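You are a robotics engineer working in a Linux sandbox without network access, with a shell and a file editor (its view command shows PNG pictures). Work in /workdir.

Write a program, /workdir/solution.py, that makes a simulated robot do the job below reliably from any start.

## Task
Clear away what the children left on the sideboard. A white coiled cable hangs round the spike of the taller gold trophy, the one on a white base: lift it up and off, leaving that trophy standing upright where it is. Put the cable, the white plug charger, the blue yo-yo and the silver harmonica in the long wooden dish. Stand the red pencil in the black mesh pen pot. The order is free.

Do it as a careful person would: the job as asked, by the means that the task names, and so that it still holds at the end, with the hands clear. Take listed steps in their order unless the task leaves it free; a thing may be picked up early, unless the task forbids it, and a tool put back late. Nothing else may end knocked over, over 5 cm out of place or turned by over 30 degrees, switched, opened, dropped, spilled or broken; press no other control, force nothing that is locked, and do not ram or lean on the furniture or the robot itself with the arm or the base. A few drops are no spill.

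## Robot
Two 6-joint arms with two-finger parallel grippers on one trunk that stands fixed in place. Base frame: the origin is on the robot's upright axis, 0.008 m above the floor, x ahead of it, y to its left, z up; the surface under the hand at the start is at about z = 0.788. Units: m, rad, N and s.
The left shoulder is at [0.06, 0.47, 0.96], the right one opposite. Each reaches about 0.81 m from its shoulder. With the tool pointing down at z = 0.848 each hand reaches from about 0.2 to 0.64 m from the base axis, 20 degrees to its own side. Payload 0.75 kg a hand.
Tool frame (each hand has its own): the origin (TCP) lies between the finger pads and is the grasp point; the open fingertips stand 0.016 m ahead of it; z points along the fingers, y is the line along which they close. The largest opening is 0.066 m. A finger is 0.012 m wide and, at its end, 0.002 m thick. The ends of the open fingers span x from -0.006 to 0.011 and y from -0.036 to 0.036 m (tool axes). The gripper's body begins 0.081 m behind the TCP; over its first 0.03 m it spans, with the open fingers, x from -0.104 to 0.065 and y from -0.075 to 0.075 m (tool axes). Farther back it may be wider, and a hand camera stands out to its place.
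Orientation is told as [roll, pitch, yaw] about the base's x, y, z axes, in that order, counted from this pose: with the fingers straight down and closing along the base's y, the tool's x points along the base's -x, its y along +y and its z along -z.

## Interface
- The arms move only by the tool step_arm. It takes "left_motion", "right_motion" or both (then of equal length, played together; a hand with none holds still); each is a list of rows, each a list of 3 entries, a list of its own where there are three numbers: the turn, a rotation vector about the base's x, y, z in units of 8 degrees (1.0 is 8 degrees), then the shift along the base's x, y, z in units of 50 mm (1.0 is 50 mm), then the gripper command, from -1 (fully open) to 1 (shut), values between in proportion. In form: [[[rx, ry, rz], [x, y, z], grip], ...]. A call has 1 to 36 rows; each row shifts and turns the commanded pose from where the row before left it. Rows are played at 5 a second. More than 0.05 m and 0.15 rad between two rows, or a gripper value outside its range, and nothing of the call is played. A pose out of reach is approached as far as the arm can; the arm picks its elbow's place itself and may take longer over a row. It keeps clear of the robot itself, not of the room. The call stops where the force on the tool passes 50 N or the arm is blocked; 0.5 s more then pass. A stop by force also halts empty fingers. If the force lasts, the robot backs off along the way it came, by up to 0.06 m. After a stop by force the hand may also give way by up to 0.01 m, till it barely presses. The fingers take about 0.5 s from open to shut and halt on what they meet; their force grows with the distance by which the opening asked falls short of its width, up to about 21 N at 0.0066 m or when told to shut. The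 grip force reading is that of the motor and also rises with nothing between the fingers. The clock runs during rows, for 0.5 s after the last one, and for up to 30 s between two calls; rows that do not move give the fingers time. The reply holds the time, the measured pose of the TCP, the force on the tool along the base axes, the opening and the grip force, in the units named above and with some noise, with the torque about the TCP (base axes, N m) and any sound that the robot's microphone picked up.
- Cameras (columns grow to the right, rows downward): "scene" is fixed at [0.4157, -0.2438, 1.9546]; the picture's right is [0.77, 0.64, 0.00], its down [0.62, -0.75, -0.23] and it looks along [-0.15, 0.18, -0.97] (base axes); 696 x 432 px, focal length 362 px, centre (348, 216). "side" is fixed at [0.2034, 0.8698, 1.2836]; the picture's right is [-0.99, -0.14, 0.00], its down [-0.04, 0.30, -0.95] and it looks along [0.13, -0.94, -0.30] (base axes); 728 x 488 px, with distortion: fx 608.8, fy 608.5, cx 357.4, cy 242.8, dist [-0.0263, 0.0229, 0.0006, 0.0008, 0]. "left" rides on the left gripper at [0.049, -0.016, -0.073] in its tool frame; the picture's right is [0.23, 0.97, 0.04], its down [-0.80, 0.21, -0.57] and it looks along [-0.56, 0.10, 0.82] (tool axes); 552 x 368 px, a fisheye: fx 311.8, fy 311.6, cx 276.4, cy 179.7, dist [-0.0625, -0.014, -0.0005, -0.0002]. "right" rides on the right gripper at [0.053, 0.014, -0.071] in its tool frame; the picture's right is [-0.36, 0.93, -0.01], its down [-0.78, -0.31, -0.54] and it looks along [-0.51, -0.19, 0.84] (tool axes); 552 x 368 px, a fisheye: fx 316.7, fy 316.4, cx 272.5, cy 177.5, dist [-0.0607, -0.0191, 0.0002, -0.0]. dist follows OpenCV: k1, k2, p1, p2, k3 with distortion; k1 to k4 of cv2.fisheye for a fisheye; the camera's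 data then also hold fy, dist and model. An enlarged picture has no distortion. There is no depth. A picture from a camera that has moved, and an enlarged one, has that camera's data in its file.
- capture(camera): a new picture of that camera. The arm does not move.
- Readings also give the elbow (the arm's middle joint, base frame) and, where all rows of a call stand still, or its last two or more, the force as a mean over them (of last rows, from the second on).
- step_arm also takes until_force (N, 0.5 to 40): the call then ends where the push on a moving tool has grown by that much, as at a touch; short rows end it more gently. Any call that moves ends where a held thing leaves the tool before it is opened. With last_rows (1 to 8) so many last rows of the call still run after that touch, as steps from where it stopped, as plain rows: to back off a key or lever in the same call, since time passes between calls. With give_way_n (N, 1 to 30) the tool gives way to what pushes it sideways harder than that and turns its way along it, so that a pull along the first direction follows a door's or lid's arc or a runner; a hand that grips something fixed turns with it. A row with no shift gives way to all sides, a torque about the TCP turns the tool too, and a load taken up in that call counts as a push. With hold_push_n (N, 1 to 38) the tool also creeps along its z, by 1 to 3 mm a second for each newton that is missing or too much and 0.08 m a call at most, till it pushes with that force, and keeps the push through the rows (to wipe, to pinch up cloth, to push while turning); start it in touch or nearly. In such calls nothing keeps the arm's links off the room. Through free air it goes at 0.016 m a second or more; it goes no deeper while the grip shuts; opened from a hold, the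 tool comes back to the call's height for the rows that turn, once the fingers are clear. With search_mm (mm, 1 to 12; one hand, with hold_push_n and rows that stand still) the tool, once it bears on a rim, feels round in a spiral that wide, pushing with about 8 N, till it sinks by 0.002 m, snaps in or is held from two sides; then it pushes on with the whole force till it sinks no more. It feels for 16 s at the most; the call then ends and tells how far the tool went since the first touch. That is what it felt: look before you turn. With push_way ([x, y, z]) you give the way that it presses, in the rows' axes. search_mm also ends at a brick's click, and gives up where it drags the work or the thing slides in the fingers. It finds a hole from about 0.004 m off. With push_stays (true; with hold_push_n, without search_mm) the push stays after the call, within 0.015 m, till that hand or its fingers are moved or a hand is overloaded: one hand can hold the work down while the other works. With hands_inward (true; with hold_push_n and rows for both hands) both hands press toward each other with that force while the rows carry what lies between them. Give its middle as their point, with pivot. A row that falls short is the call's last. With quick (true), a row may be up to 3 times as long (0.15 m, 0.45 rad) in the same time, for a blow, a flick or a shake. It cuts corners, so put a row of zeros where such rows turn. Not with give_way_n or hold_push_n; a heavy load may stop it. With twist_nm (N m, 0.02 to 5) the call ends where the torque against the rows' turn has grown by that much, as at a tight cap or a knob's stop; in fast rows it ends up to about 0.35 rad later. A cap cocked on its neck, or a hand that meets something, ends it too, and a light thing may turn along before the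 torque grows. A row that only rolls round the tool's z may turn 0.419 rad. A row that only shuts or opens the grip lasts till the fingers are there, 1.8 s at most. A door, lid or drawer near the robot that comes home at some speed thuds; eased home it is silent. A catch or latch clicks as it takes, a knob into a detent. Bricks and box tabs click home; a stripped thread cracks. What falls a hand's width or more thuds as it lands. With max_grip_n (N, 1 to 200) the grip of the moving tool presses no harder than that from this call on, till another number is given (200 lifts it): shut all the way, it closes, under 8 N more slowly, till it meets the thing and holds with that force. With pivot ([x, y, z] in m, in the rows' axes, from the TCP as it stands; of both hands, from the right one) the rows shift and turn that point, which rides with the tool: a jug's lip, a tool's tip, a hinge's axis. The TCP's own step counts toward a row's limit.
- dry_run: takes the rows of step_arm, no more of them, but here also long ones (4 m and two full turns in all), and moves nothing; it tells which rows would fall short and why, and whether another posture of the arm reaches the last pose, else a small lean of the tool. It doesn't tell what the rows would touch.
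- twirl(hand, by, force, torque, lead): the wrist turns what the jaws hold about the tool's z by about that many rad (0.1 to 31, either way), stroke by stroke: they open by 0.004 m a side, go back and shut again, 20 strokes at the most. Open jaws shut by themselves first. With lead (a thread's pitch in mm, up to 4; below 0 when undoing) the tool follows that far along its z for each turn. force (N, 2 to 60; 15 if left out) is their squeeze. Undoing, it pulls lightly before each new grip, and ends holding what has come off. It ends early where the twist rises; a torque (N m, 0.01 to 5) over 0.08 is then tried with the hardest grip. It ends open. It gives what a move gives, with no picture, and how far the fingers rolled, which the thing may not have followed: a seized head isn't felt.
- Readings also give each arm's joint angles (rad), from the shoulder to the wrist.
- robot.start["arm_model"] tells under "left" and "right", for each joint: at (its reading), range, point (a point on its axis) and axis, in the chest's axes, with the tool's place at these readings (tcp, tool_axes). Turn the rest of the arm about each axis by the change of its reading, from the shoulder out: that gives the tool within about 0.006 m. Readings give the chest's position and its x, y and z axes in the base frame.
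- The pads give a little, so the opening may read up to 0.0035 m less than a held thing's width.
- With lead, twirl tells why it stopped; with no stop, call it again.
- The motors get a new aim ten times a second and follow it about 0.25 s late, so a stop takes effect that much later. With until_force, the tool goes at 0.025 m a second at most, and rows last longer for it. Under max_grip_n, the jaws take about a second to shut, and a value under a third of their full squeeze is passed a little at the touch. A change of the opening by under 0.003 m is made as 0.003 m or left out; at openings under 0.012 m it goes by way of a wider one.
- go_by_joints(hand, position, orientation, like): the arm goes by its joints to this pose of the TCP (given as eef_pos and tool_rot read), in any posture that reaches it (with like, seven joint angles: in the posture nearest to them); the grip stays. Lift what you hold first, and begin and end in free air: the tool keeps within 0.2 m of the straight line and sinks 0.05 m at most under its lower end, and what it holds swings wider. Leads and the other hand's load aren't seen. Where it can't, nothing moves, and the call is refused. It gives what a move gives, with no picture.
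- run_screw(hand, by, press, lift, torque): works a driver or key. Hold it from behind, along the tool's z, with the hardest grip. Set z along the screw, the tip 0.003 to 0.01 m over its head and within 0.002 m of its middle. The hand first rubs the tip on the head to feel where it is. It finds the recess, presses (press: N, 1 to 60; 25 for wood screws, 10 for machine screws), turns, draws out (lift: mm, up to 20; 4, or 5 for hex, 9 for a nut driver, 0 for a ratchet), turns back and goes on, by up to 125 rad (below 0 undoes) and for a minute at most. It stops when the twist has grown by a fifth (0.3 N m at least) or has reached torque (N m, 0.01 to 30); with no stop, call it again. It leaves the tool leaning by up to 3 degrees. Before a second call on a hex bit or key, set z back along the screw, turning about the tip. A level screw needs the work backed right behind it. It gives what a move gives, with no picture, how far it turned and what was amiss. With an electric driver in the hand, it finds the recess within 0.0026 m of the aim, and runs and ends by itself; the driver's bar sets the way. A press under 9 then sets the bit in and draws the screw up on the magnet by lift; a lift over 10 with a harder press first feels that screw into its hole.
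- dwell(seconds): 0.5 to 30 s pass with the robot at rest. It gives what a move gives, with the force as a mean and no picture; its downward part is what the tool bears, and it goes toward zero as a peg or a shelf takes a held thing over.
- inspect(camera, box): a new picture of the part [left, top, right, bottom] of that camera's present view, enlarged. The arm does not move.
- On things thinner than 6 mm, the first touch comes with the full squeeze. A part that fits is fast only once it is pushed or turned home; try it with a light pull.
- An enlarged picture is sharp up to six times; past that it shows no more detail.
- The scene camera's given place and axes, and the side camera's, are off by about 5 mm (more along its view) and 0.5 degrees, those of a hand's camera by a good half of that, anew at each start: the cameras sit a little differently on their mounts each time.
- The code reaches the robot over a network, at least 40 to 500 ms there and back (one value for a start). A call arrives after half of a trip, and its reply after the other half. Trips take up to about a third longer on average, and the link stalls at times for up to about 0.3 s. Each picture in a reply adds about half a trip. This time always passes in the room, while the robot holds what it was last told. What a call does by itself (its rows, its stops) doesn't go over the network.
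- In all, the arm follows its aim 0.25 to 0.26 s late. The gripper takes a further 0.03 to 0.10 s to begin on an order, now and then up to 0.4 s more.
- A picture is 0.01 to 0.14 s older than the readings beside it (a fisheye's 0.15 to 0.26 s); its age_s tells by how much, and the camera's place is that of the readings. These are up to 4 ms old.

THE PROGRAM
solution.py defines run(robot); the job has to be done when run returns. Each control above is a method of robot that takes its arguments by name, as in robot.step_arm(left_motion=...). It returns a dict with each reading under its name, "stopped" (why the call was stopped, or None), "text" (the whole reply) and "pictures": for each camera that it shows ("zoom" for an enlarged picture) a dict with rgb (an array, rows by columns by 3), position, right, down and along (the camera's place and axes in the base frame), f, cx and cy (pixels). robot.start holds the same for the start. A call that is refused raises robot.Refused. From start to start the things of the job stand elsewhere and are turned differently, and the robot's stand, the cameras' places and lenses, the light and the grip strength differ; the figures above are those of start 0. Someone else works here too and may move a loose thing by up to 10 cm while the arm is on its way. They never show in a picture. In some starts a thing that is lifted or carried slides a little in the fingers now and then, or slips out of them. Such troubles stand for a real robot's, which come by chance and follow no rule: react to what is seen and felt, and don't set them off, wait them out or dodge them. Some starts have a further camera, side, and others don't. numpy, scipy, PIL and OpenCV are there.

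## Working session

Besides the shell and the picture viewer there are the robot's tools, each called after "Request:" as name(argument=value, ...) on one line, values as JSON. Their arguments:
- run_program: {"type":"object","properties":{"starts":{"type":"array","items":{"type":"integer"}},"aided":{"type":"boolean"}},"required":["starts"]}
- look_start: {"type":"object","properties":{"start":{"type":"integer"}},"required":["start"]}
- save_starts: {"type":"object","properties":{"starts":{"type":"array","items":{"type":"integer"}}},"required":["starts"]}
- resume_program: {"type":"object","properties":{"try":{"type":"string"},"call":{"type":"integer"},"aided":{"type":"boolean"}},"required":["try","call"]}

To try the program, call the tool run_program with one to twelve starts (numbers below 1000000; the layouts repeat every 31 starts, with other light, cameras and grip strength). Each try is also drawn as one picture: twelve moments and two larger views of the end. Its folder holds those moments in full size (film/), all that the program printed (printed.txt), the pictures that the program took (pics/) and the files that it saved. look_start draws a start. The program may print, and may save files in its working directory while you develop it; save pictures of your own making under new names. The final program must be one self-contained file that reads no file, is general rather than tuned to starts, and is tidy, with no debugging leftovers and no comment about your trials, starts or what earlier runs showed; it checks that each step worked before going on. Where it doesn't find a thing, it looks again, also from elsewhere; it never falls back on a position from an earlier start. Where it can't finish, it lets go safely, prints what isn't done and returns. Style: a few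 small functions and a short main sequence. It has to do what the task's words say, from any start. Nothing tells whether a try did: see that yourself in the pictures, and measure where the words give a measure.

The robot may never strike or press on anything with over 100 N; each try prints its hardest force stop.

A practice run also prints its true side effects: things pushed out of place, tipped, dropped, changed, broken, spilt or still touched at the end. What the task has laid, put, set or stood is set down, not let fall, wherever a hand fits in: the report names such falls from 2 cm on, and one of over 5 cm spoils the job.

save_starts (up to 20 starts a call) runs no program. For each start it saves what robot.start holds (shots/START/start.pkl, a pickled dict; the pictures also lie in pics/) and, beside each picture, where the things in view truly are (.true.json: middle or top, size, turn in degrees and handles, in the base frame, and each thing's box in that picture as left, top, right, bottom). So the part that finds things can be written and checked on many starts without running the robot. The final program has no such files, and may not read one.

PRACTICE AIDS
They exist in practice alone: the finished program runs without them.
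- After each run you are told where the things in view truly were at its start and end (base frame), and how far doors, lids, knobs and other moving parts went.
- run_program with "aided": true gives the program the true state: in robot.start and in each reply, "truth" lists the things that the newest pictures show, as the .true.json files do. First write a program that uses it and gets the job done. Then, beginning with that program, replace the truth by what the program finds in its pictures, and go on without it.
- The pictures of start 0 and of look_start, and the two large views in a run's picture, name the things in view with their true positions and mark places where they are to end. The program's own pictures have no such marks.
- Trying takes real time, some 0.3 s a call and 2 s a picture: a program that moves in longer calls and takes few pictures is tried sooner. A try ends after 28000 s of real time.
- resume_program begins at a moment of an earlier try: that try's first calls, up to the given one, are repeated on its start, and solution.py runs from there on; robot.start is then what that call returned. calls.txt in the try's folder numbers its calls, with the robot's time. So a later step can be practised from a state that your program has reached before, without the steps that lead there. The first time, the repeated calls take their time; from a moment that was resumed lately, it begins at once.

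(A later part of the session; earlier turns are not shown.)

```bash
cd /workdir; mkdir -p dev view; cat > dev/summ.py <<'E'
import json,pickle,glob,os
import numpy as np
starts=sorted(int(os.path.basename(p)) for p in glob.glob('shots/*'))
allt={}
for s in starts:
    t={}
    for f in glob.glob(f'shots/{s}/pics/*.true.json'):
        d=json.load(open(f))
        d=d if isinstance(d,list) else d.get('things',d)
        for o in d: t[o['name']]=o
    allt[s]=t
names=sorted({n for t in allt.values() for n in t})
for n in names:
    print(n)
    for s in starts:
        if n in allt[s]: print('  ',s,{k:v for k,v in allt[s][n].items() if k not in('name','box')})
E
python3 dev/summ.py | cut -c1-200
```

```text
carved wooden dish
   0 {'centre': [0.492, -0.257, 0.81], 'size': [0.277, 0.126, 0.044], 'yaw': -109.0, 'tilt': 0, 'foot_top_z': [0.787, 0.832]}
   1 {'centre': [0.588, -0.131, 0.811], 'size': [0.304, 0.138, 0.048], 'yaw': -115.0, 'tilt': 0, 'foot_top_z': [0.787, 0.835]}
   2 {'centre': [0.527, -0.2, 0.809], 'size': [0.285, 0.129, 0.045], 'yaw': -91.0, 'tilt': 0, 'foot_top_z': [0.786, 0.831]}
   3 {'centre': [0.435, -0.208, 0.829], 'size': [0.31, 0.141, 0.049], 'yaw': -101.0, 'tilt': 0, 'foot_top_z': [0.804, 0.854]}
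   4 {'centre': [0.558, -0.243, 0.822], 'size': [0.303, 0.137, 0.048], 'yaw': -63.0, 'tilt': 0, 'foot_top_z': [0.798, 0.846]}
   5 {'centre': [0.64, -0.181, 0.815], 'size': [0.302, 0.137, 0.048], 'yaw': -104.0, 'tilt': 0, 'foot_top_z': [0.791, 0.839]}
   6 {'centre': [0.592, -0.098, 0.827], 'size': [0.29, 0.132, 0.046], 'yaw': -100.0, 'tilt': 0, 'foot_top_z': [0.804, 0.85]}
   7 {'centre': [0.498, -0.182, 0.814], 'size': [0.305, 0.138, 0.049], 'yaw': 97.0, 'tilt': 0, 'foot_top_z': [0.79, 0.839]}
   8 {'centre': [0.55, -0.109, 0.824], 'size': [0.303, 0.137, 0.048], 'yaw': -91.0, 'tilt': 0, 'foot_top_z': [0.8, 0.848]}
   9 {'centre': [0.673, -0.24, 0.814], 'size': [0.293, 0.133, 0.047], 'yaw': -84.0, 'tilt': 0, 'foot_top_z': [0.791, 0.837]}
   10 {'centre': [0.578, -0.087, 0.824], 'size': [0.297, 0.135, 0.047], 'yaw': -101.0, 'tilt': 0, 'foot_top_z': [0.8, 0.847]}
   11 {'centre': [0.625, -0.106, 0.82], 'size': [0.319, 0.145, 0.051], 'yaw': -105.0, 'tilt': 0, 'foot_top_z': [0.794, 0.845]}
   12 {'centre': [0.497, -0.168, 0.82], 'size': [0.302, 0.137, 0.048], 'yaw': -107.0, 'tilt': 0, 'foot_top_z': [0.796, 0.844]}
   13 {'centre': [0.607, -0.288, 0.821], 'size': [0.305, 0.138, 0.049], 'yaw': -112.0, 'tilt': 0, 'foot_top_z': [0.797, 0.845]}
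   14 {'centre': [0.661, -0.223, 0.829], 'size': [0.323, 0.147, 0.051], 'yaw': 96.0, 'tilt': 0, 'foot_top_z': [0.804, 0.855]}
   15 {'centre': [0.63, -0.127, 0.825], 'size': [0.281, 0.127, 0.045], 'yaw': 91.0, 'tilt': 0, 'foot_top_z': [0.803, 0.848]}
   16 {'centre': [0.597, -0.226, 0.823], 'size': [0.281, 0.127, 0.045], 'yaw': -74.0, 'tilt': 0, 'foot_top_z': [0.801, 0.846]}
   17 {'centre': [0.567, -0.038, 0.828], 'size': [0.304, 0.138, 0.048], 'yaw': -97.0, 'tilt': 0, 'foot_top_z': [0.804, 0.852]}
   18 {'centre': [0.602, -0.243, 0.812], 'size': [0.281, 0.127, 0.045], 'yaw': 92.0, 'tilt': 0, 'foot_top_z': [0.789, 0.834]}
   19 {'centre': [0.587, -0.016, 0.826], 'size': [0.279, 0.126, 0.044], 'yaw': -69.0, 'tilt': 0, 'foot_top_z': [0.804, 0.848]}
coiled cable
   0 {'centre': [0.43, 0.278, 1.018], 'corners': [[0.45, 0.238, 1.018], [0.444, 0.32, 1.025], [0.396, 0.294, 1.013], [0.432, 0.23, 1.017]], 'top_z': 1.025}
   1 {'centre': [0.397, 0.427, 0.99], 'size': [0.114, 0.07, 0.014], 'yaw': -156.0, 'tilt': 21, 'foot_top_z': [0.963, 1.018]}
   2 {'centre': [0.497, 0.219, 1.004], 'size': [0.107, 0.066, 0.013], 'yaw': 147.0, 'tilt': 0, 'foot_top_z': [0.997, 1.011]}
   3 {'centre': [0.391, 0.224, 1.024], 'corners': [[0.437, 0.24, 1.031], [0.4, 0.271, 1.032], [0.346, 0.21, 1.025], [0.377, 0.171, 1.024]], 'top_z': 1.033}
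   4 {'centre': [0.561, 0.337, 1.025], 'corners': [[0.619, 0.321, 1.023], [0.608, 0.353, 1.025], [0.517, 0.36, 1.032], [0.523, 0.313, 1.033]], 'top_z': 1.033}
   5 {'centre': [0.454, 0.389, 1.01], 'size': [0.113, 0.07, 0.014], 'yaw': -2.0, 'tilt': 0, 'foot_top_z': [1.003, 1.017]}
   6 {'centre': [0.546, 0.381, 1.031], 'corners': [[0.58, 0.36, 1.039], [0.584, 0.405, 1.039], [0.501, 0.387, 1.031], [0.505, 0.353, 1.031]], 'top_z': 1.039}
   7 {'centre': [0.551, 0.321, 1.02], 'corners': [[0.601, 0.316, 1.028], [0.52, 0.353, 1.02], [0.489, 0.332, 1.019], [0.569, 0.28, 1.028]], 'top_z': 1.028}
   8 {'centre': [0.4, 0.162, 1.033], 'corners': [[0.44, 0.14, 1.033], [0.438, 0.185, 1.033], [0.358, 0.184, 1.041], [0.362, 0.137, 1.041]], 'top_z': 1.041}
   9 {'centre': [0.595, 0.278, 1.02], 'corners': [[0.644, 0.244, 1.019], [0.59, 0.324, 1.028], [0.554, 0.296, 1.028], [0.599, 0.234, 1.021]], 'top_z': 1.028}
   10 {'centre': [0.538, 0.204, 1.029], 'size': [0.111, 0.069, 0.014], 'yaw': -143.0, 'tilt': 0, 'foot_top_z': [1.022, 1.036]}
   11 {'centre': [0.526, 0.314, 0.996], 'size': [0.12, 0.074, 0.015], 'yaw': 77.0, 'tilt': 35, 'foot_top_z': [0.955, 1.037]}
   12 {'centre': [0.435, 0.187, 1.015], 'corners': [[0.479, 0.2, 1.023], [0.404, 0.221, 1.016], [0.376, 0.18, 1.015], [0.469, 0.153, 1.023]], 'top_z': 1.024}
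   13 {'centre': [0.428, 0.18, 1.014], 'corners': [[0.459, 0.123, 1.013], [0.451, 0.217, 1.022], [0.404, 0.223, 1.021], [0.42, 0.136, 1.015]], 'top_z': 1.023}
   14 {'centre': [0.596, 0.381, 1.003], 'size': [0.121, 0.075, 0.015], 'yaw': 149.0, 'tilt': 30, 'foot_top_z': [0.966, 1.041]}
   15 {'centre': [0.572, 0.379, 1.015], 'size': [0.105, 0.065, 0.013], 'yaw': 101.0, 'tilt': 0, 'foot_top_z': [1.008, 1.021]}
   16 {'centre': [0.442, 0.203, 1.012], 'size': [0.105, 0.065, 0.013], 'yaw': -79.0, 'tilt': 22, 'foot_top_z': [0.986, 1.038]}
   17 {'centre': [0.554, 0.346, 1.034], 'corners': [[0.603, 0.339, 1.042], [0.583, 0.383, 1.042], [0.51, 0.354, 1.034], [0.502, 0.309, 1.033]], 'top_z': 1.042}
   18 {'centre': [0.471, 0.107, 1.013], 'corners': [[0.516, 0.099, 1.02], [0.499, 0.14, 1.02], [0.421, 0.102, 1.012], [0.429, 0.07, 1.012]], 'top_z': 1.02}
   19 {'centre': [0.392, 0.275, 1.018], 'size': [0.104, 0.065, 0.013], 'yaw': -138.0, 'tilt': 0, 'foot_top_z': [1.011, 1.024]}
coloured pencil
   0 {'centre': [0.435, -0.036, 0.791], 'size': [0.008, 0.007, 0.15], 'yaw': -90.0, 'tilt': 90, 'foot_top_z': [0.787, 0.794]}
   1 {'centre': [0.443, 0.069, 0.791], 'size': [0.008, 0.007, 0.15], 'yaw': -86.0, 'tilt': 90, 'foot_top_z': [0.787, 0.794]}
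   2 {'centre': [0.414, -0.074, 0.789], 'size': [0.008, 0.007, 0.15], 'yaw': -92.0, 'tilt': 90, 'foot_top_z': [0.786, 0.793]}
   3 {'centre': [0.428, 0.0, 0.808], 'size': [0.008, 0.007, 0.15], 'yaw': -94.0, 'tilt': 90, 'foot_top_z': [0.804, 0.811]}
   4 {'centre': [0.436, -0.039, 0.801], 'size': [0.008, 0.007, 0.15], 'yaw': -96.0, 'tilt': 90, 'foot_top_z': [0.798, 0.805]}
   5 {'centre': [0.496, 0.079, 0.794], 'size': [0.008, 0.007, 0.15], 'yaw': -91.0, 'tilt': 90, 'foot_top_z': [0.791, 0.798]}
   6 {'centre': [0.445, 0.005, 0.807], 'size': [0.008, 0.007, 0.15], 'yaw': -92.0, 'tilt': 90, 'foot_top_z': [0.804, 0.811]}
   7 {'centre': [0.444, 0.038, 0.794], 'size': [0.008, 0.007, 0.15], 'yaw': -90.0, 'tilt': 90, 'foot_top_z': [0.79, 0.797]}
   8 {'centre': [0.424, -0.012, 0.803], 'size': [0.008, 0.007, 0.15], 'yaw': -90.0, 'tilt': 90, 'foot_top_z': [0.8, 0.807]}
   9 {'centre': [0.502, -0.055, 0.794], 'size': [0.008, 0.007, 0.15], 'yaw': -83.0, 'tilt': 90, 'foot_top_z': [0.791, 0.798]}
   10 {'centre': [0.442, 0.0, 0.803], 'size': [0.008, 0.007, 0.15], 'yaw': -87.0, 'tilt': 90, 'foot_top_z': [0.8, 0.807]}
   11 {'centre': [0.474, 0.098, 0.798], 'size': [0.008, 0.007, 0.15], 'yaw': -93.0, 'tilt': 90, 'foot_top_z': [0.794, 0.801]}
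   12 {'centre': [0.404, -0.056, 0.8], 'size': [0.008, 0.007, 0.15], 'yaw': -90.0, 'tilt': 90, 'foot_top_z': [0.796, 0.803]}
   13 {'centre': [0.452, -0.064, 0.8], 'size': [0.008, 0.007, 0.15], 'yaw': -94.0, 'tilt': 90, 'foot_top_z': [0.797, 0.804]}
   14 {'centre': [0.514, -0.037, 0.807], 'size': [0.008, 0.007, 0.15], 'yaw': -95.0, 'tilt': 90, 'foot_top_z': [0.804, 0.811]}
   15 {'centre': [0.454, -0.006, 0.806], 'size': [0.008, 0.007, 0.15], 'yaw': -86.0, 'tilt': 90, 'foot_top_z': [0.803, 0.81]}
   16 {'centre': [0.477, -0.012, 0.804], 'size': [0.008, 0.007, 0.15], 'yaw': -85.0, 'tilt': 90, 'foot_top_z': [0.801, 0.808]}
   17 {'centre': [0.478, 0.098, 0.807], 'size': [0.008, 0.007, 0.15], 'yaw': -94.0, 'tilt': 90, 'foot_top_z': [0.804, 0.811]}
   18 {'centre': [0.449, -0.06, 0.793], 'size': [0.008, 0.007, 0.15], 'yaw': -91.0, 'tilt': 90, 'foot_top_z': [0.789, 0.796]}
   19 {'centre': [0.449, 0.071, 0.807], 'size': [0.008, 0.007, 0.15], 'yaw': -85.0, 'tilt': 90, 'foot_top_z': [0.804, 0.811]}
disc player
   2 {'centre': [0.504, 0.631, 0.814], 'size': [0.344, 0.22, 0.056], 'yaw': -92.0, 'tilt': 0, 'foot_top_z': [0.786, 0.842]}
   4 {'centre': [0.568, 0.659, 0.826], 'size': [0.344, 0.22, 0.056], 'yaw': -96.0, 'tilt': 0, 'foot_top_z': [0.798, 0.854]}
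   6 {'centre': [0.53, 0.71, 0.832], 'size': [0.344, 0.22, 0.056], 'yaw': -92.0, 'tilt': 0, 'foot_top_z': [0.804, 0.86]}
   7 {'centre': [0.499, 0.747, 0.818], 'size': [0.344, 0.22, 0.056], 'yaw': -90.0, 'tilt': 0, 'foot_top_z': [0.79, 0.846]}
   9 {'centre': [0.48, 0.655, 0.819], 'size': [0.344, 0.22, 0.056], 'yaw': -83.0, 'tilt': 0, 'foot_top_z': [0.791, 0.847]}
   10 {'centre': [0.459, 0.71, 0.828], 'size': [0.344, 0.22, 0.056], 'yaw': -87.0, 'tilt': 0, 'foot_top_z': [0.8, 0.856]}
   13 {'centre': [0.565, 0.637, 0.825], 'size': [0.344, 0.22, 0.056], 'yaw': -94.0, 'tilt': 0, 'foot_top_z': [0.797, 0.853]}
   15 {'centre': [0.467, 0.704, 0.831], 'size': [0.344, 0.22, 0.056], 'yaw': -86.0, 'tilt': 0, 'foot_top_z': [0.803, 0.859]}
   16 {'centre': [0.479, 0.699, 0.829], 'size': [0.344, 0.22, 0.056], 'yaw': -85.0, 'tilt': 0, 'foot_top_z': [0.801, 0.857]}
   18 {'centre': [0.515, 0.647, 0.817], 'size': [0.344, 0.22, 0.056], 'yaw': -91.0, 'tilt': 0, 'foot_top_z': [0.789, 0.845]}
disc player eject button
   2 {'centre': [0.391, 0.607, 0.816], 'handles': [[0.388, 0.608, 0.816]], 'moves': 'slides', 'axis': [1.0, -0.04, 0.0], 'now': -0.0, 'shut_open': [0.0, 0.003]}
   4 {'centre': [0.454, 0.643, 0.828], 'handles': [[0.451, 0.643, 0.828]], 'moves': 'slides', 'axis': [0.99, -0.1, 0.0], 'now': -0.0, 'shut_open': [0.0, 0.003]}
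   6 {'centre': [0.418, 0.686, 0.834], 'handles': [[0.415, 0.686, 0.834]], 'moves': 'slides', 'axis': [1.0, -0.04, 0.0], 'now': -0.0, 'shut_open': [0.0, 0.003]}
   7 {'centre': [0.387, 0.718, 0.82], 'handles': [[0.384, 0.718, 0.82]], 'moves': 'slides', 'axis': [1.0, 0.01, 0.0], 'now': -0.0, 'shut_open': [0.0, 0.003]}
   9 {'centre': [0.372, 0.615, 0.821], 'handles': [[0.369, 0.614, 0.821]], 'moves': 'slides', 'axis': [0.99, 0.11, 0.0], 'now': -0.0, 'shut_open': [0.0, 0.003]}
   10 {'centre': [0.349, 0.675, 0.83], 'handles': [[0.346, 0.675, 0.83]], 'moves': 'slides', 'axis': [1.0, 0.06, 0.0], 'now': -0.0, 'shut_open': [0.0, 0.003]}
   13 {'centre': [0.452, 0.618, 0.827], 'handles': [[0.449, 0.618, 0.827]], 'moves': 'slides', 'axis': [1.0, -0.08, 0.0], 'now': -0.0, 'shut_open': [0.0, 0.003]}
   14 {'centre': [0.516, 0.645, 0.834], 'handles': [[0.513, 0.646, 0.834]], 'moves': 'slides', 'axis': [1.0, -0.08, 0.0], 'now': -0.0, 'shut_open': [0.0, 0.003]}
   15 {'centre': [0.357, 0.669, 0.833], 'handles': [[0.354, 0.669, 0.833]], 'moves': 'slides', 'axis': [1.0, 0.07, 0.0], 'now': -0.0, 'shut_open': [0.0, 0.003]}
   16 {'centre': [0.37, 0.662, 0.831], 'handles': [[0.367, 0.661, 0.831]], 'moves': 'slides', 'axis': [1.0, 0.08, 0.0], 'now': -0.0, 'shut_open': [0.0, 0.003]}
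   17 {'centre': [0.478, 0.78, 0.834], 'handles': [[0.475, 0.78, 0.834]], 'moves': 'slides', 'axis': [1.0, -0.08, 0.0], 'now': -0.0, 'shut_open': [0.0, 0.003]}
   18 {'centre': [0.403, 0.62, 0.819], 'handles': [[0.4, 0.62, 0.819]], 'moves': 'slides', 'axis': [1.0, -0.01, 0.0], 'now': -0.0, 'shut_open': [0.0, 0.003]}
   19 {'centre': [0.342, 0.745, 0.834], 'handles': [[0.339, 0.744, 0.834]], 'moves': 'slides', 'axis': [1.0, 0.08, 0.0], 'now': -0.0, 'shut_open': [0.0, 0.003]}
disc player play button
   2 {'centre': [0.387, 0.52, 0.816], 'handles': [[0.384, 0.521, 0.816]], 'moves': 'slides', 'axis': [1.0, -0.04, 0.0], 'now': -0.0, 'shut_open': [0.0, 0.003]}
   4 {'centre': [0.445, 0.556, 0.828], 'handles': [[0.442, 0.557, 0.828]], 'moves': 'slides', 'axis': [0.99, -0.1, 0.0], 'now': -0.0, 'shut_open': [0.0, 0.003]}
   5 {'centre': [0.451, 0.672, 0.821], 'handles': [[0.448, 0.672, 0.821]], 'moves': 'slides', 'axis': [1.0, -0.01, 0.0], 'now': -0.0, 'shut_open': [0.0, 0.003]}
   7 {'centre': [0.388, 0.631, 0.82], 'handles': [[0.385, 0.631, 0.82]], 'moves': 'slides', 'axis': [1.0, 0.01, 0.0], 'now': -0.0, 'shut_open': [0.0, 0.003]}
   9 {'centre': [0.382, 0.528, 0.821], 'handles': [[0.379, 0.528, 0.821]], 'moves': 'slides', 'axis': [0.99, 0.11, 0.0], 'now': -0.0, 'shut_open': [0.0, 0.003]}
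   10 {'centre': [0.354, 0.589, 0.83], 'handles': [[0.351, 0.588, 0.83]], 'moves': 'slides', 'axis': [1.0, 0.06, 0.0], 'now': -0.0, 'shut_open': [0.0, 0.003]}
   11 {'centre': [0.449, 0.693, 0.824], 'handles': [[0.446, 0.693, 0.824]], 'moves': 'slides', 'axis': [1.0, -0.05, 0.0], 'now': -0.0, 'shut_open': [0.0, 0.003]}
   13 {'centre': [0.445, 0.531, 0.827], 'handles': [[0.442, 0.531, 0.827]], 'moves': 'slides', 'axis': [1.0, -0.08, 0.0], 'now': -0.0, 'shut_open': [0.0, 0.003]}
   14 {'centre': [0.509, 0.559, 0.834], 'handles': [[0.506, 0.559, 0.834]], 'moves': 'slides', 'axis': [1.0, -0.08, 0.0], 'now': -0.0, 'shut_open': [0.0, 0.003]}
   15 {'centre': [0.363, 0.582, 0.833], 'handles': [[0.36, 0.582, 0.833]], 'moves': 'slides', 'axis': [1.0, 0.07, 0.0], 'now': -0.0, 'shut_open': [0.0, 0.003]}
   16 {'centre': [0.377, 0.575, 0.831], 'handles': [[0.374, 0.575, 0.831]], 'moves': 'slides', 'axis': [1.0, 0.08, 0.0], 'now': -0.0, 'shut_open': [0.0, 0.003]}
   17 {'centre': [0.471, 0.693, 0.834], 'handles': [[0.468, 0.693, 0.834]], 'moves': 'slides', 'axis': [1.0, -0.08, 0.0], 'now': -0.0, 'shut_open': [0.0, 0.003]}
   18 {'centre': [0.402, 0.533, 0.819], 'handles': [[0.399, 0.533, 0.819]], 'moves': 'slides', 'axis': [1.0, -0.01, 0.0], 'now': -0.0, 'shut_open': [0.0, 0.003]}
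   19 {'centre': [0.349, 0.658, 0.834], 'handles': [[0.346, 0.658, 0.834]], 'moves': 'slides', 'axis': [1.0, 0.08, 0.0], 'now': -0.0, 'shut_open': [0.0, 0.003]}
disc player power button
   2 {'centre': [0.386, 0.486, 0.816], 'handles': [[0.383, 0.486, 0.816]], 'moves': 'slides', 'axis': [1.0, -0.04, 0.0], 'now': -0.0, 'shut_open': [0.0, 0.003]}
   4 {'centre': [0.442, 0.522, 0.828], 'handles': [[0.439, 0.522, 0.828]], 'moves': 'slides', 'axis': [0.99, -0.1, 0.0], 'now': -0.0, 'shut_open': [0.0, 0.003]}
   5 {'centre': [0.45, 0.637, 0.821], 'handles': [[0.447, 0.637, 0.821]], 'moves': 'slides', 'axis': [1.0, -0.01, 0.0], 'now': -0.0, 'shut_open': [0.0, 0.003]}
   7 {'centre': [0.388, 0.596, 0.82], 'handles': [[0.385, 0.596, 0.82]], 'moves': 'slides', 'axis': [1.0, 0.01, 0.0], 'now': -0.0, 'shut_open': [0.0, 0.003]}
   9 {'centre': [0.386, 0.494, 0.821], 'handles': [[0.383, 0.493, 0.821]], 'moves': 'slides', 'axis': [0.99, 0.11, 0.0], 'now': -0.0, 'shut_open': [0.0, 0.003]}
   10 {'centre': [0.356, 0.554, 0.83], 'handles': [[0.353, 0.553, 0.83]], 'moves': 'slides', 'axis': [1.0, 0.06, 0.0], 'now': -0.0, 'shut_open': [0.0, 0.003]}
   11 {'centre': [0.448, 0.658, 0.824], 'handles': [[0.445, 0.658, 0.824]], 'moves': 'slides', 'axis': [1.0, -0.05, 0.0], 'now': -0.0, 'shut_open': [0.0, 0.003]}
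   13 {'centre': [0.442, 0.496, 0.827], 'handles': [[0.439, 0.497, 0.827]], 'moves': 'slides', 'axis': [1.0, -0.08, 0.0], 'now': -0.0, 'shut_open': [0.0, 0.003]}
   14 {'centre': [0.506, 0.524, 0.834], 'handles': [[0.503, 0.524, 0.834]], 'moves': 'slides', 'axis': [1.0, -0.08, 0.0], 'now': -0.0, 'shut_open': [0.0, 0.003]}
< truncated lines 114-117 >
..., 0.498, 0.819], 'handles': [[0.399, 0.498, 0.819]], 'moves': 'slides', 'axis': [1.0, -0.01, 0.0], 'now': -0.0, 'shut_open': [0.0, 0.003]}
   19 {'centre': [0.352, 0.623, 0.834], 'handles': [[0.349, 0.623, 0.834]], 'moves': 'slides', 'axis': [1.0, 0.08, 0.0], 'now': -0.0, 'shut_open': [0.0, 0.003]}
disc tray
   4 {'centre': [0.538, 0.733, 0.822], 'moves': 'slides', 'axis': [-0.99, 0.1, 0.0], 'now': 0.0, 'shut_open': [0.0, 0.148]}
   6 {'centre': [0.496, 0.781, 0.828], 'moves': 'slides', 'axis': [-1.0, 0.04, 0.0], 'now': 0.0, 'shut_open': [0.0, 0.148]}
   7 {'centre': [0.461, 0.816, 0.815], 'moves': 'slides', 'axis': [-1.0, -0.01, 0.0], 'now': 0.0, 'shut_open': [0.0, 0.148]}
   9 {'centre': [0.435, 0.721, 0.815], 'moves': 'slides', 'axis': [-0.99, -0.11, 0.0], 'now': 0.0, 'shut_open': [0.0, 0.148]}
   13 {'centre': [0.533, 0.71, 0.821], 'moves': 'slides', 'axis': [-1.0, 0.08, 0.0], 'now': 0.0, 'shut_open': [0.0, 0.148]}
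   18 {'centre': [0.478, 0.718, 0.814], 'moves': 'slides', 'axis': [-1.0, 0.01, 0.0], 'now': 0.0, 'shut_open': [0.0, 0.148]}
framed certificate
   0 {'centre': [0.675, 0.117, 0.912], 'size': [0.188, 0.043, 0.248], 'yaw': -92.0, 'tilt': 0, 'foot_top_z': [0.787, 1.036]}
   3 {'centre': [0.626, 0.141, 0.926], 'size': [0.181, 0.046, 0.243], 'yaw': -87.0, 'tilt': 0, 'foot_top_z': [0.804, 1.047]}
   8 {'centre': [0.652, 0.149, 0.93], 'size': [0.197, 0.046, 0.259], 'yaw': -90.0, 'tilt': 0, 'foot_top_z': [0.8, 1.059]}
   12 {'centre': [0.631, 0.106, 0.921], 'size': [0.201, 0.048, 0.25], 'yaw': -90.0, 'tilt': 0, 'foot_top_z': [0.796, 1.047]}
   19 {'centre': [0.606, 0.291, 0.929], 'size': [0.196, 0.049, 0.251], 'yaw': -76.0, 'tilt': 0, 'foot_top_z': [0.804, 1.055]}
harmonica
   0 {'centre': [0.335, -0.134, 0.798], 'size': [0.1, 0.028, 0.022], 'yaw': -171.0, 'tilt': 0, 'foot_top_z': [0.787, 0.809]}
   1 {'centre': [0.289, -0.003, 0.797], 'size': [0.105, 0.029, 0.02], 'yaw': -114.0, 'tilt': 0, 'foot_top_z': [0.787, 0.807]}
   2 {'centre': [0.376, -0.154, 0.796], 'size': [0.106, 0.029, 0.021], 'yaw': -32.0, 'tilt': 0, 'foot_top_z': [0.786, 0.806]}
   3 {'centre': [0.297, -0.011, 0.814], 'size': [0.108, 0.03, 0.02], 'yaw': -94.0, 'tilt': 0, 'foot_top_z': [0.804, 0.825]}
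   4 {'centre': [0.302, -0.163, 0.808], 'size': [0.095, 0.026, 0.021], 'yaw': -8.0, 'tilt': 0, 'foot_top_z': [0.798, 0.819]}
   5 {'centre': [0.41, -0.04, 0.802], 'size': [0.096, 0.026, 0.022], 'yaw': 51.0, 'tilt': 0, 'foot_top_z': [0.791, 0.813]}
   6 {'centre': [0.422, -0.158, 0.814], 'size': [0.097, 0.027, 0.021], 'yaw': 49.0, 'tilt': 0, 'foot_top_z': [0.804, 0.824]}
   7 {'centre': [0.342, -0.127, 0.801], 'size': [0.097, 0.027, 0.021], 'yaw': 31.0, 'tilt': 0, 'foot_top_z': [0.79, 0.811]}
   8 {'centre': [0.323, -0.146, 0.811], 'size': [0.102, 0.028, 0.021], 'yaw': 112.0, 'tilt': 0, 'foot_top_z': [0.8, 0.821]}
   9 {'centre': [0.382, -0.13, 0.801], 'size': [0.104, 0.029, 0.02], 'yaw': 87.0, 'tilt': 0, 'foot_top_z': [0.791, 0.811]}
   10 {'centre': [0.317, -0.085, 0.81], 'size': [0.103, 0.028, 0.02], 'yaw': -116.0, 'tilt': 0, 'foot_top_z': [0.8, 0.82]}
   11 {'centre': [0.471, -0.055, 0.805], 'size': [0.104, 0.029, 0.021], 'yaw': -9.0, 'tilt': 0, 'foot_top_z': [0.794, 0.815]}
   12 {'centre': [0.306, -0.153, 0.806], 'size': [0.103, 0.028, 0.02], 'yaw': 57.0, 'tilt': 0, 'foot_top_z': [0.796, 0.817]}
   13 {'centre': [0.348, -0.123, 0.807], 'size': [0.11, 0.03, 0.02], 'yaw': 30.0, 'tilt': 0, 'foot_top_z': [0.797, 0.817]}
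   14 {'centre': [0.531, -0.234, 0.814], 'size': [0.096, 0.026, 0.021], 'yaw': 98.0, 'tilt': 0, 'foot_top_z': [0.804, 0.824]}
   15 {'centre': [0.438, -0.245, 0.814], 'size': [0.103, 0.028, 0.022], 'yaw': 9.0, 'tilt': 0, 'foot_top_z': [0.803, 0.825]}
   16 {'centre': [0.334, -0.064, 0.811], 'size': [0.101, 0.028, 0.021], 'yaw': 114.0, 'tilt': 0, 'foot_top_z': [0.801, 0.822]}
   17 {'centre': [0.377, 0.039, 0.814], 'size': [0.109, 0.03, 0.02], 'yaw': 15.0, 'tilt': 0, 'foot_top_z': [0.804, 0.824]}
   18 {'centre': [0.405, -0.204, 0.799], 'size': [0.11, 0.03, 0.02], 'yaw': -44.0, 'tilt': 0, 'foot_top_z': [0.789, 0.809]}
   19 {'centre': [0.379, -0.035, 0.814], 'size': [0.097, 0.027, 0.02], 'yaw': -169.0, 'tilt': 0, 'foot_top_z': [0.804, 0.824]}
pen pot
   0 {'centre': [0.338, -0.326, 0.836], 'size': [0.08, 0.08, 0.098], 'yaw': 122.0, 'tilt': 0, 'foot_top_z': [0.787, 0.885]}
   1 {'centre': [0.344, -0.24, 0.836], 'size': [0.08, 0.08, 0.098], 'yaw': 29.0, 'tilt': 0, 'foot_top_z': [0.787, 0.885]}
   2 {'centre': [0.359, -0.282, 0.835], 'size': [0.08, 0.08, 0.098], 'yaw': -3.0, 'tilt': 0, 'foot_top_z': [0.786, 0.884]}
   3 {'centre': [0.262, -0.14, 0.853], 'size': [0.08, 0.08, 0.098], 'yaw': -10.0, 'tilt': 0, 'foot_top_z': [0.804, 0.902]}
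   4 {'centre': [0.299, -0.261, 0.847], 'size': [0.08, 0.08, 0.098], 'yaw': -177.0, 'tilt': 0, 'foot_top_z': [0.798, 0.896]}
   5 {'centre': [0.418, -0.183, 0.84], 'size': [0.08, 0.08, 0.098], 'yaw': -8.0, 'tilt': 0, 'foot_top_z': [0.791, 0.889]}
   6 {'centre': [0.38, -0.32, 0.853], 'size': [0.08, 0.08, 0.098], 'yaw': -136.0, 'tilt': 0, 'foot_top_z': [0.804, 0.902]}
   7 {'centre': [0.345, -0.225, 0.839], 'size': [0.08, 0.08, 0.098], 'yaw': -62.0, 'tilt': 0, 'foot_top_z': [0.79, 0.888]}
   8 {'centre': [0.307, -0.299, 0.849], 'size': [0.08, 0.08, 0.098], 'yaw': 13.0, 'tilt': 0, 'foot_top_z': [0.8, 0.898]}
   9 {'centre': [0.467, -0.175, 0.84], 'size': [0.08, 0.08, 0.098], 'yaw': -13.0, 'tilt': 0, 'foot_top_z': [0.791, 0.889]}
   10 {'centre': [0.463, -0.34, 0.849], 'size': [0.08, 0.08, 0.098], 'yaw': -95.0, 'tilt': 0, 'foot_top_z': [0.8, 0.898]}
   11 {'centre': [0.328, -0.211, 0.843], 'size': [0.08, 0.08, 0.098], 'yaw': 13.0, 'tilt': 0, 'foot_top_z': [0.794, 0.892]}
   12 {'centre': [0.283, -0.356, 0.845], 'size': [0.08, 0.08, 0.098], 'yaw': -160.0, 'tilt': 0, 'foot_top_z': [0.796, 0.894]}
   13 {'centre': [0.337, -0.374, 0.846], 'size': [0.08, 0.08, 0.098], 'yaw': 114.0, 'tilt': 0, 'foot_top_z': [0.797, 0.895]}
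   14 {'centre': [0.441, -0.4, 0.853], 'size': [0.08, 0.08, 0.098], 'yaw': 18.0, 'tilt': 0, 'foot_top_z': [0.804, 0.902]}
   15 {'centre': [0.444, -0.358, 0.852], 'size': [0.08, 0.08, 0.098], 'yaw': -30.0, 'tilt': 0, 'foot_top_z': [0.803, 0.901]}
   16 {'centre': [0.402, -0.214, 0.85], 'size': [0.08, 0.08, 0.098], 'yaw': -49.0, 'tilt': 0, 'foot_top_z': [0.801, 0.899]}
   17 {'centre': [0.344, -0.217, 0.853], 'size': [0.08, 0.08, 0.098], 'yaw': -4.0, 'tilt': 0, 'foot_top_z': [0.804, 0.902]}
   18 {'centre': [0.38, -0.317, 0.838], 'size': [0.08, 0.08, 0.098], 'yaw': 135.0, 'tilt': 0, 'foot_top_z': [0.789, 0.887]}
   19 {'centre': [0.394, -0.248, 0.853], 'size': [0.08, 0.08, 0.098], 'yaw': -39.0, 'tilt': 0, 'foot_top_z': [0.804, 0.902]}
plug charger
   0 {'centre': [0.412, 0.14, 0.799], 'size': [0.058, 0.034, 0.022], 'yaw': -130.0, 'tilt': 0, 'foot_top_z': [0.787, 0.81]}
   1 {'centre': [0.388, 0.242, 0.8], 'size': [0.062, 0.036, 0.026], 'yaw': 102.0, 'tilt': 0, 'foot_top_z': [0.787, 0.813]}
   2 {'centre': [0.38, -0.008, 0.798], 'size': [0.064, 0.037, 0.024], 'yaw': -102.0, 'tilt': 0, 'foot_top_z': [0.786, 0.809]}
   3 {'centre': [0.555, 0.105, 0.816], 'size': [0.066, 0.039, 0.024], 'yaw': -83.0, 'tilt': 0, 'foot_top_z': [0.804, 0.828]}
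   4 {'centre': [0.521, 0.012, 0.809], 'size': [0.062, 0.036, 0.022], 'yaw': 18.0, 'tilt': 0, 'foot_top_z': [0.798, 0.82]}
   5 {'centre': [0.378, 0.136, 0.803], 'size': [0.062, 0.036, 0.023], 'yaw': 20.0, 'tilt': 0, 'foot_top_z': [0.791, 0.814]}
   6 {'centre': [0.551, 0.107, 0.816], 'size': [0.059, 0.034, 0.026], 'yaw': 71.0, 'tilt': 0, 'foot_top_z': [0.804, 0.829]}
   7 {'centre': [0.508, 0.185, 0.802], 'size': [0.066, 0.038, 0.023], 'yaw': -69.0, 'tilt': 0, 'foot_top_z': [0.79, 0.813]}
   8 {'centre': [0.499, 0.083, 0.811], 'size': [0.063, 0.037, 0.023], 'yaw': -33.0, 'tilt': 0, 'foot_top_z': [0.8, 0.823]}
   9 {'centre': [0.61, 0.098, 0.803], 'size': [0.066, 0.039, 0.024], 'yaw': -10.0, 'tilt': 0, 'foot_top_z': [0.791, 0.815]}
   10 {'centre': [0.325, 0.106, 0.813], 'size': [0.061, 0.036, 0.025], 'yaw': -158.0, 'tilt': 0, 'foot_top_z': [0.8, 0.825]}
   11 {'centre': [0.448, 0.22, 0.805], 'size': [0.059, 0.034, 0.022], 'yaw': 116.0, 'tilt': 0, 'foot_top_z': [0.794, 0.817]}
   12 {'centre': [0.36, -0.004, 0.809], 'size': [0.063, 0.037, 0.025], 'yaw': 159.0, 'tilt': 0, 'foot_top_z': [0.796, 0.821]}
   13 {'centre': [0.578, -0.009, 0.81], 'size': [0.066, 0.039, 0.026], 'yaw': -168.0, 'tilt': 0, 'foot_top_z': [0.797, 0.823]}
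   14 {'centre': [0.533, 0.058, 0.816], 'size': [0.066, 0.038, 0.024], 'yaw': 80.0, 'tilt': 0, 'foot_top_z': [0.804, 0.828]}
   15 {'centre': [0.452, 0.148, 0.815], 'size': [0.065, 0.038, 0.024], 'yaw': 176.0, 'tilt': 0, 'foot_top_z': [0.803, 0.827]}
   16 {'centre': [0.372, 0.035, 0.814], 'size': [0.061, 0.035, 0.025], 'yaw': 169.0, 'tilt': 0, 'foot_top_z': [0.801, 0.826]}
   17 {'centre': [0.493, 0.226, 0.816], 'size': [0.065, 0.038, 0.025], 'yaw': 120.0, 'tilt': 0, 'foot_top_z': [0.804, 0.829]}
   18 {'centre': [0.39, 0.094, 0.801], 'size': [0.064, 0.037, 0.023], 'yaw': 149.0, 'tilt': 0, 'foot_top_z': [0.789, 0.812]}
   19 {'centre': [0.433, 0.127, 0.816], 'size': [0.059, 0.034, 0.023], 'yaw': -110.0, 'tilt': 0, 'foot_top_z': [0.804, 0.827]}
television
   1 {'centre': [0.484, -0.782, 1.04], 'size': [0.744, 0.21, 0.505], 'yaw': -86.0, 'tilt': 0, 'foot_top_z': [0.787, 1.292]}
   5 {'centre': [0.471, -0.773, 1.043], 'size': [0.744, 0.21, 0.505], 'yaw': -91.0, 'tilt': 0, 'foot_top_z': [0.791, 1.296]}
   10 {'centre': [0.479, -0.852, 1.052], 'size': [0.744, 0.21, 0.505], 'yaw': -87.0, 'tilt': 0, 'foot_top_z': [0.8, 1.305]}
   11 {'centre': [0.419, -0.752, 1.047], 'size': [0.744, 0.21, 0.505], 'yaw': -93.0, 'tilt': 0, 'foot_top_z': [0.794, 1.299]}
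   17 {'centre': [0.398, -0.751, 1.056], 'size': [0.744, 0.21, 0.505], 'yaw': -94.0, 'tilt': 0, 'foot_top_z': [0.804, 1.309]}
   19 {'centre': [0.502, -0.779, 1.056], 'size': [0.744, 0.21, 0.505], 'yaw': -85.0, 'tilt': 0, 'foot_top_z': [0.804, 1.309]}
trophy
   0 {'centre': [0.428, 0.289, 0.961], 'size': [0.072, 0.072, 0.346], 'yaw': -85.0, 'tilt': 0, 'foot_top_z': [0.787, 1.134]}
   1 {'centre': [0.435, 0.444, 0.945], 'size': [0.066, 0.066, 0.316], 'yaw': -154.0, 'tilt': 0, 'foot_top_z': [0.787, 1.103]}
   2 {'centre': [0.506, 0.218, 0.948], 'size': [0.068, 0.068, 0.325], 'yaw': 144.0, 'tilt': 0, 'foot_top_z': [0.786, 1.111]}
   3 {'centre': [0.671, 0.282, 0.903], 'size': [0.069, 0.069, 0.197], 'yaw': -94.0, 'tilt': 0, 'foot_top_z': [0.804, 1.002]}
   4 {'centre': [0.551, 0.338, 0.968], 'size': [0.071, 0.071, 0.34], 'yaw': -4.0, 'tilt': 0, 'foot_top_z': [0.798, 1.138]}
   5 {'centre': [0.438, 0.39, 0.954], 'size': [0.068, 0.068, 0.326], 'yaw': -3.0, 'tilt': 0, 'foot_top_z': [0.791, 1.117]}
   6 {'centre': [0.553, 0.384, 0.974], 'size': [0.071, 0.071, 0.341], 'yaw': -166.0, 'tilt': 0, 'foot_top_z': [0.804, 1.145]}
   7 {'centre': [0.561, 0.317, 0.962], 'size': [0.072, 0.072, 0.344], 'yaw': 157.0, 'tilt': 0, 'foot_top_z': [0.79, 1.134]}
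   8 {'centre': [0.391, 0.161, 0.975], 'size': [0.073, 0.073, 0.349], 'yaw': -6.0, 'tilt': 0, 'foot_top_z': [0.8, 1.149]}
   9 {'centre': [0.589, 0.286, 0.963], 'size': [0.072, 0.072, 0.345], 'yaw': -62.0, 'tilt': 0, 'foot_top_z': [0.791, 1.135]}
   10 {'centre': [0.55, 0.213, 0.971], 'size': [0.071, 0.071, 0.341], 'yaw': -143.0, 'tilt': 0, 'foot_top_z': [0.8, 1.141]}
   11 {'centre': [0.518, 0.277, 0.954], 'size': [0.066, 0.066, 0.319], 'yaw': 79.0, 'tilt': 0, 'foot_top_z': [0.794, 1.113]}
   12 {'centre': [0.444, 0.186, 0.96], 'size': [0.069, 0.069, 0.329], 'yaw': 157.0, 'tilt': 0, 'foot_top_z': [0.796, 1.125]}
   13 {'centre': [0.425, 0.189, 0.96], 'size': [0.068, 0.068, 0.326], 'yaw': -78.0, 'tilt': 0, 'foot_top_z': [0.797, 1.123]}
   14 {'centre': [0.631, 0.36, 0.962], 'size': [0.066, 0.066, 0.316], 'yaw': 152.0, 'tilt': 0, 'foot_top_z': [0.804, 1.12]}
   15 {'centre': [0.571, 0.356, 0.961], 'size': [0.066, 0.066, 0.316], 'yaw': 104.0, 'tilt': 0, 'foot_top_z': [0.803, 1.119]}
   16 {'centre': [0.435, 0.241, 0.964], 'size': [0.068, 0.068, 0.326], 'yaw': -79.0, 'tilt': 0, 'foot_top_z': [0.801, 1.127]}
   17 {'centre': [0.564, 0.35, 0.976], 'size': [0.072, 0.072, 0.345], 'yaw': -166.0, 'tilt': 0, 'foot_top_z': [0.804, 1.149]}
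   18 {'centre': [0.482, 0.111, 0.957], 'size': [0.07, 0.07, 0.336], 'yaw': -168.0, 'tilt': 0, 'foot_top_z': [0.789, 1.125]}
   19 {'centre': [0.647, 0.386, 0.899], 'size': [0.067, 0.067, 0.191], 'yaw': -85.0, 'tilt': 0, 'foot_top_z': [0.804, 0.995]}
yo-yo
   0 {'centre': [0.282, 0.027, 0.805], 'size': [0.053, 0.053, 0.035], 'yaw': 94.0, 'tilt': 0, 'foot_top_z': [0.787, 0.822]}
   1 {'centre': [0.463, 0.227, 0.804], 'size': [0.052, 0.052, 0.034], 'yaw': -126.0, 'tilt': 0, 'foot_top_z': [0.787, 0.821]}
   2 {'centre': [0.295, 0.016, 0.805], 'size': [0.055, 0.055, 0.039], 'yaw': -114.0, 'tilt': 0, 'foot_top_z': [0.786, 0.825]}
   3 {'centre': [0.366, 0.099, 0.822], 'size': [0.054, 0.054, 0.036], 'yaw': 174.0, 'tilt': 0, 'foot_top_z': [0.804, 0.84]}
   4 {'centre': [0.368, 0.13, 0.817], 'size': [0.053, 0.053, 0.038], 'yaw': 135.0, 'tilt': 0, 'foot_top_z': [0.798, 0.836]}
   5 {'centre': [0.359, 0.065, 0.81], 'size': [0.059, 0.059, 0.038], 'yaw': -95.0, 'tilt': 0, 'foot_top_z': [0.791, 0.829]}
   6 {'centre': [0.336, 0.22, 0.82], 'size': [0.057, 0.057, 0.034], 'yaw': 168.0, 'tilt': 0, 'foot_top_z': [0.804, 0.837]}
   7 {'centre': [0.373, 0.236, 0.809], 'size': [0.053, 0.053, 0.038], 'yaw': 150.0, 'tilt': 0, 'foot_top_z': [0.79, 0.829]}
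   8 {'centre': [0.287, 0.092, 0.817], 'size': [0.054, 0.054, 0.034], 'yaw': 138.0, 'tilt': 0, 'foot_top_z': [0.8, 0.834]}
   9 {'centre': [0.374, 0.004, 0.809], 'size': [0.058, 0.058, 0.037], 'yaw': 176.0, 'tilt': 0, 'foot_top_z': [0.791, 0.827]}
   10 {'centre': [0.381, 0.268, 0.817], 'size': [0.051, 0.051, 0.034], 'yaw': -116.0, 'tilt': 0, 'foot_top_z': [0.8, 0.834]}
   11 {'centre': [0.339, 0.172, 0.811], 'size': [0.055, 0.055, 0.034], 'yaw': -12.0, 'tilt': 0, 'foot_top_z': [0.794, 0.829]}
   12 {'centre': [0.262, 0.182, 0.815], 'size': [0.055, 0.055, 0.038], 'yaw': -1.0, 'tilt': 0, 'foot_top_z': [0.796, 0.834]}
   13 {'centre': [0.334, 0.187, 0.815], 'size': [0.052, 0.052, 0.036], 'yaw': -16.0, 'tilt': 0, 'foot_top_z': [0.797, 0.833]}
   14 {'centre': [0.425, 0.217, 0.82], 'size': [0.057, 0.057, 0.034], 'yaw': 0.0, 'tilt': 0, 'foot_top_z': [0.804, 0.837]}
   15 {'centre': [0.37, 0.25, 0.82], 'size': [0.057, 0.057, 0.035], 'yaw': -137.0, 'tilt': 0, 'foot_top_z': [0.803, 0.837]}
   16 {'centre': [0.353, 0.137, 0.82], 'size': [0.056, 0.056, 0.038], 'yaw': 113.0, 'tilt': 0, 'foot_top_z': [0.801, 0.839]}
   17 {'centre': [0.341, 0.317, 0.821], 'size': [0.058, 0.058, 0.034], 'yaw': -30.0, 'tilt': 0, 'foot_top_z': [0.804, 0.837]}
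   18 {'centre': [0.343, 0.179, 0.806], 'size': [0.054, 0.054, 0.034], 'yaw': -69.0, 'tilt': 0, 'foot_top_z': [0.789, 0.824]}
   19 {'centre': [0.34, 0.177, 0.823], 'size': [0.052, 0.052, 0.038], 'yaw': -115.0, 'tilt': 0, 'foot_top_z': [0.804, 0.841]}
```

Request:
save_starts(starts=[20,21,22,23,24,25,26,27,28,29,30,31,32,33,34,35,36,37,38,39])

```text
shots/20: start.pkl, pics/000_scene.true.json, pics/000_right.true.json, pics/000_left.true.json, pics/000_side.true.json
shots/21: start.pkl, pics/000_scene.true.json, pics/000_right.true.json, pics/000_left.true.json, pics/000_side.true.json
shots/22: start.pkl, pics/000_scene.true.json, pics/000_right.true.json, pics/000_left.true.json, pics/000_side.true.json
shots/23: start.pkl, pics/000_scene.true.json, pics/000_right.true.json, pics/000_left.true.json, pics/000_side.true.json
shots/24: start.pkl, pics/000_scene.true.json, pics/000_right.true.json, pics/000_left.true.json, pics/000_side.true.json
shots/25: start.pkl, pics/000_scene.true.json, pics/000_right.true.json, pics/000_left.true.json, pics/000_side.true.json
shots/26: start.pkl, pics/000_scene.true.json, pics/000_right.true.json, pics/000_left.true.json, pics/000_side.true.json
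shots/27: start.pkl, pics/000_scene.true.json, pics/000_right.true.json, pics/000_left.true.json, pics/000_side.true.json
shots/28: start.pkl, pics/000_scene.true.json, pics/000_right.true.json, pics/000_left.true.json, pics/000_side.true.json
shots/29: start.pkl, pics/000_scene.true.json, pics/000_right.true.json, pics/000_left.true.json, pics/000_side.true.json
shots/30: start.pkl, pics/000_scene.true.json, pics/000_right.true.json, pics/000_left.true.json, pics/000_side.true.json
shots/31: start.pkl, pics/000_scene.true.json, pics/000_right.true.json, pics/000_left.true.json, pics/000_side.true.json
shots/32: start.pkl, pics/000_scene.true.json, pics/000_right.true.json, pics/000_left.true.json, pics/000_side.true.json
shots/33: start.pkl, pics/000_scene.true.json, pics/000_right.true.json, pics/000_left.true.json, pics/000_side.true.json
start 34: the simulator could not run this start; take another
shots/35: start.pkl, pics/000_scene.true.json, pics/000_right.true.json, pics/000_left.true.json, pics/000_side.true.json
shots/36: start.pkl, pics/000_scene.true.json, pics/000_right.true.json, pics/000_left.true.json, pics/000_side.true.json
shots/37: start.pkl, pics/000_scene.true.json, pics/000_right.true.json, pics/000_left.true.json, pics/000_side.true.json
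shots/38: start.pkl, pics/000_scene.true.json, pics/000_right.true.json, pics/000_left.true.json, pics/000_side.true.json
shots/39: start.pkl, pics/000_scene.true.json, pics/000_right.true.json, pics/000_left.true.json, pics/000_side.true.json
```

```bash
cd /workdir; cat > dev/mont.py <<'E'
import sys,cv2,numpy as np
def montage(ims,cols,labels=None,scale=1.0):
    h=max(i.shape[0] for i in ims); w=max(i.shape[1] for i in ims)
    rows=(len(ims)+cols-1)//cols
    M=np.zeros((rows*h,cols*w,3),np.uint8)
    for k,i in enumerate(ims):
        r,c=divmod(k,cols)
        i=i.copy()
        if i.ndim==2: i=cv2.cvtColor(i,cv2.COLOR_GRAY2BGR)
        if labels: cv2.putText(i,str(labels[k]),(4,16),0,0.5,(0,255,255),1)
        M[r*h:r*h+i.shape[0],c*w:c*w+i.shape[1]]=i
    if scale!=1: M=cv2.resize(M,None,fx=scale,fy=scale,interpolation=cv2.INTER_AREA if scale<1 else cv2.INTER_CUBIC)
    return M
if __name__=='__main__':
    out,cols,scale=sys.argv[1],int(sys.argv[2]),float(sys.argv[3])
    fs=sys.argv[4:]
    cv2.imwrite(out,montage([cv2.imread(f) for f in fs],cols,['/'.join(f.split('/')[-3:]).replace('pics/','').replace('.png','') for f in fs],scale))
E
python3 dev/mont.py view/m1.png 3 0.9 shots/{1,2,3,4,5,6,7,8,9}/pics/000_scene.png
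python3 dev/mont.py view/m2.png 3 0.9 shots/{1,2,3,11,14,16,7,8,9}/pics/000_side.png
```

```text
(no output)
```

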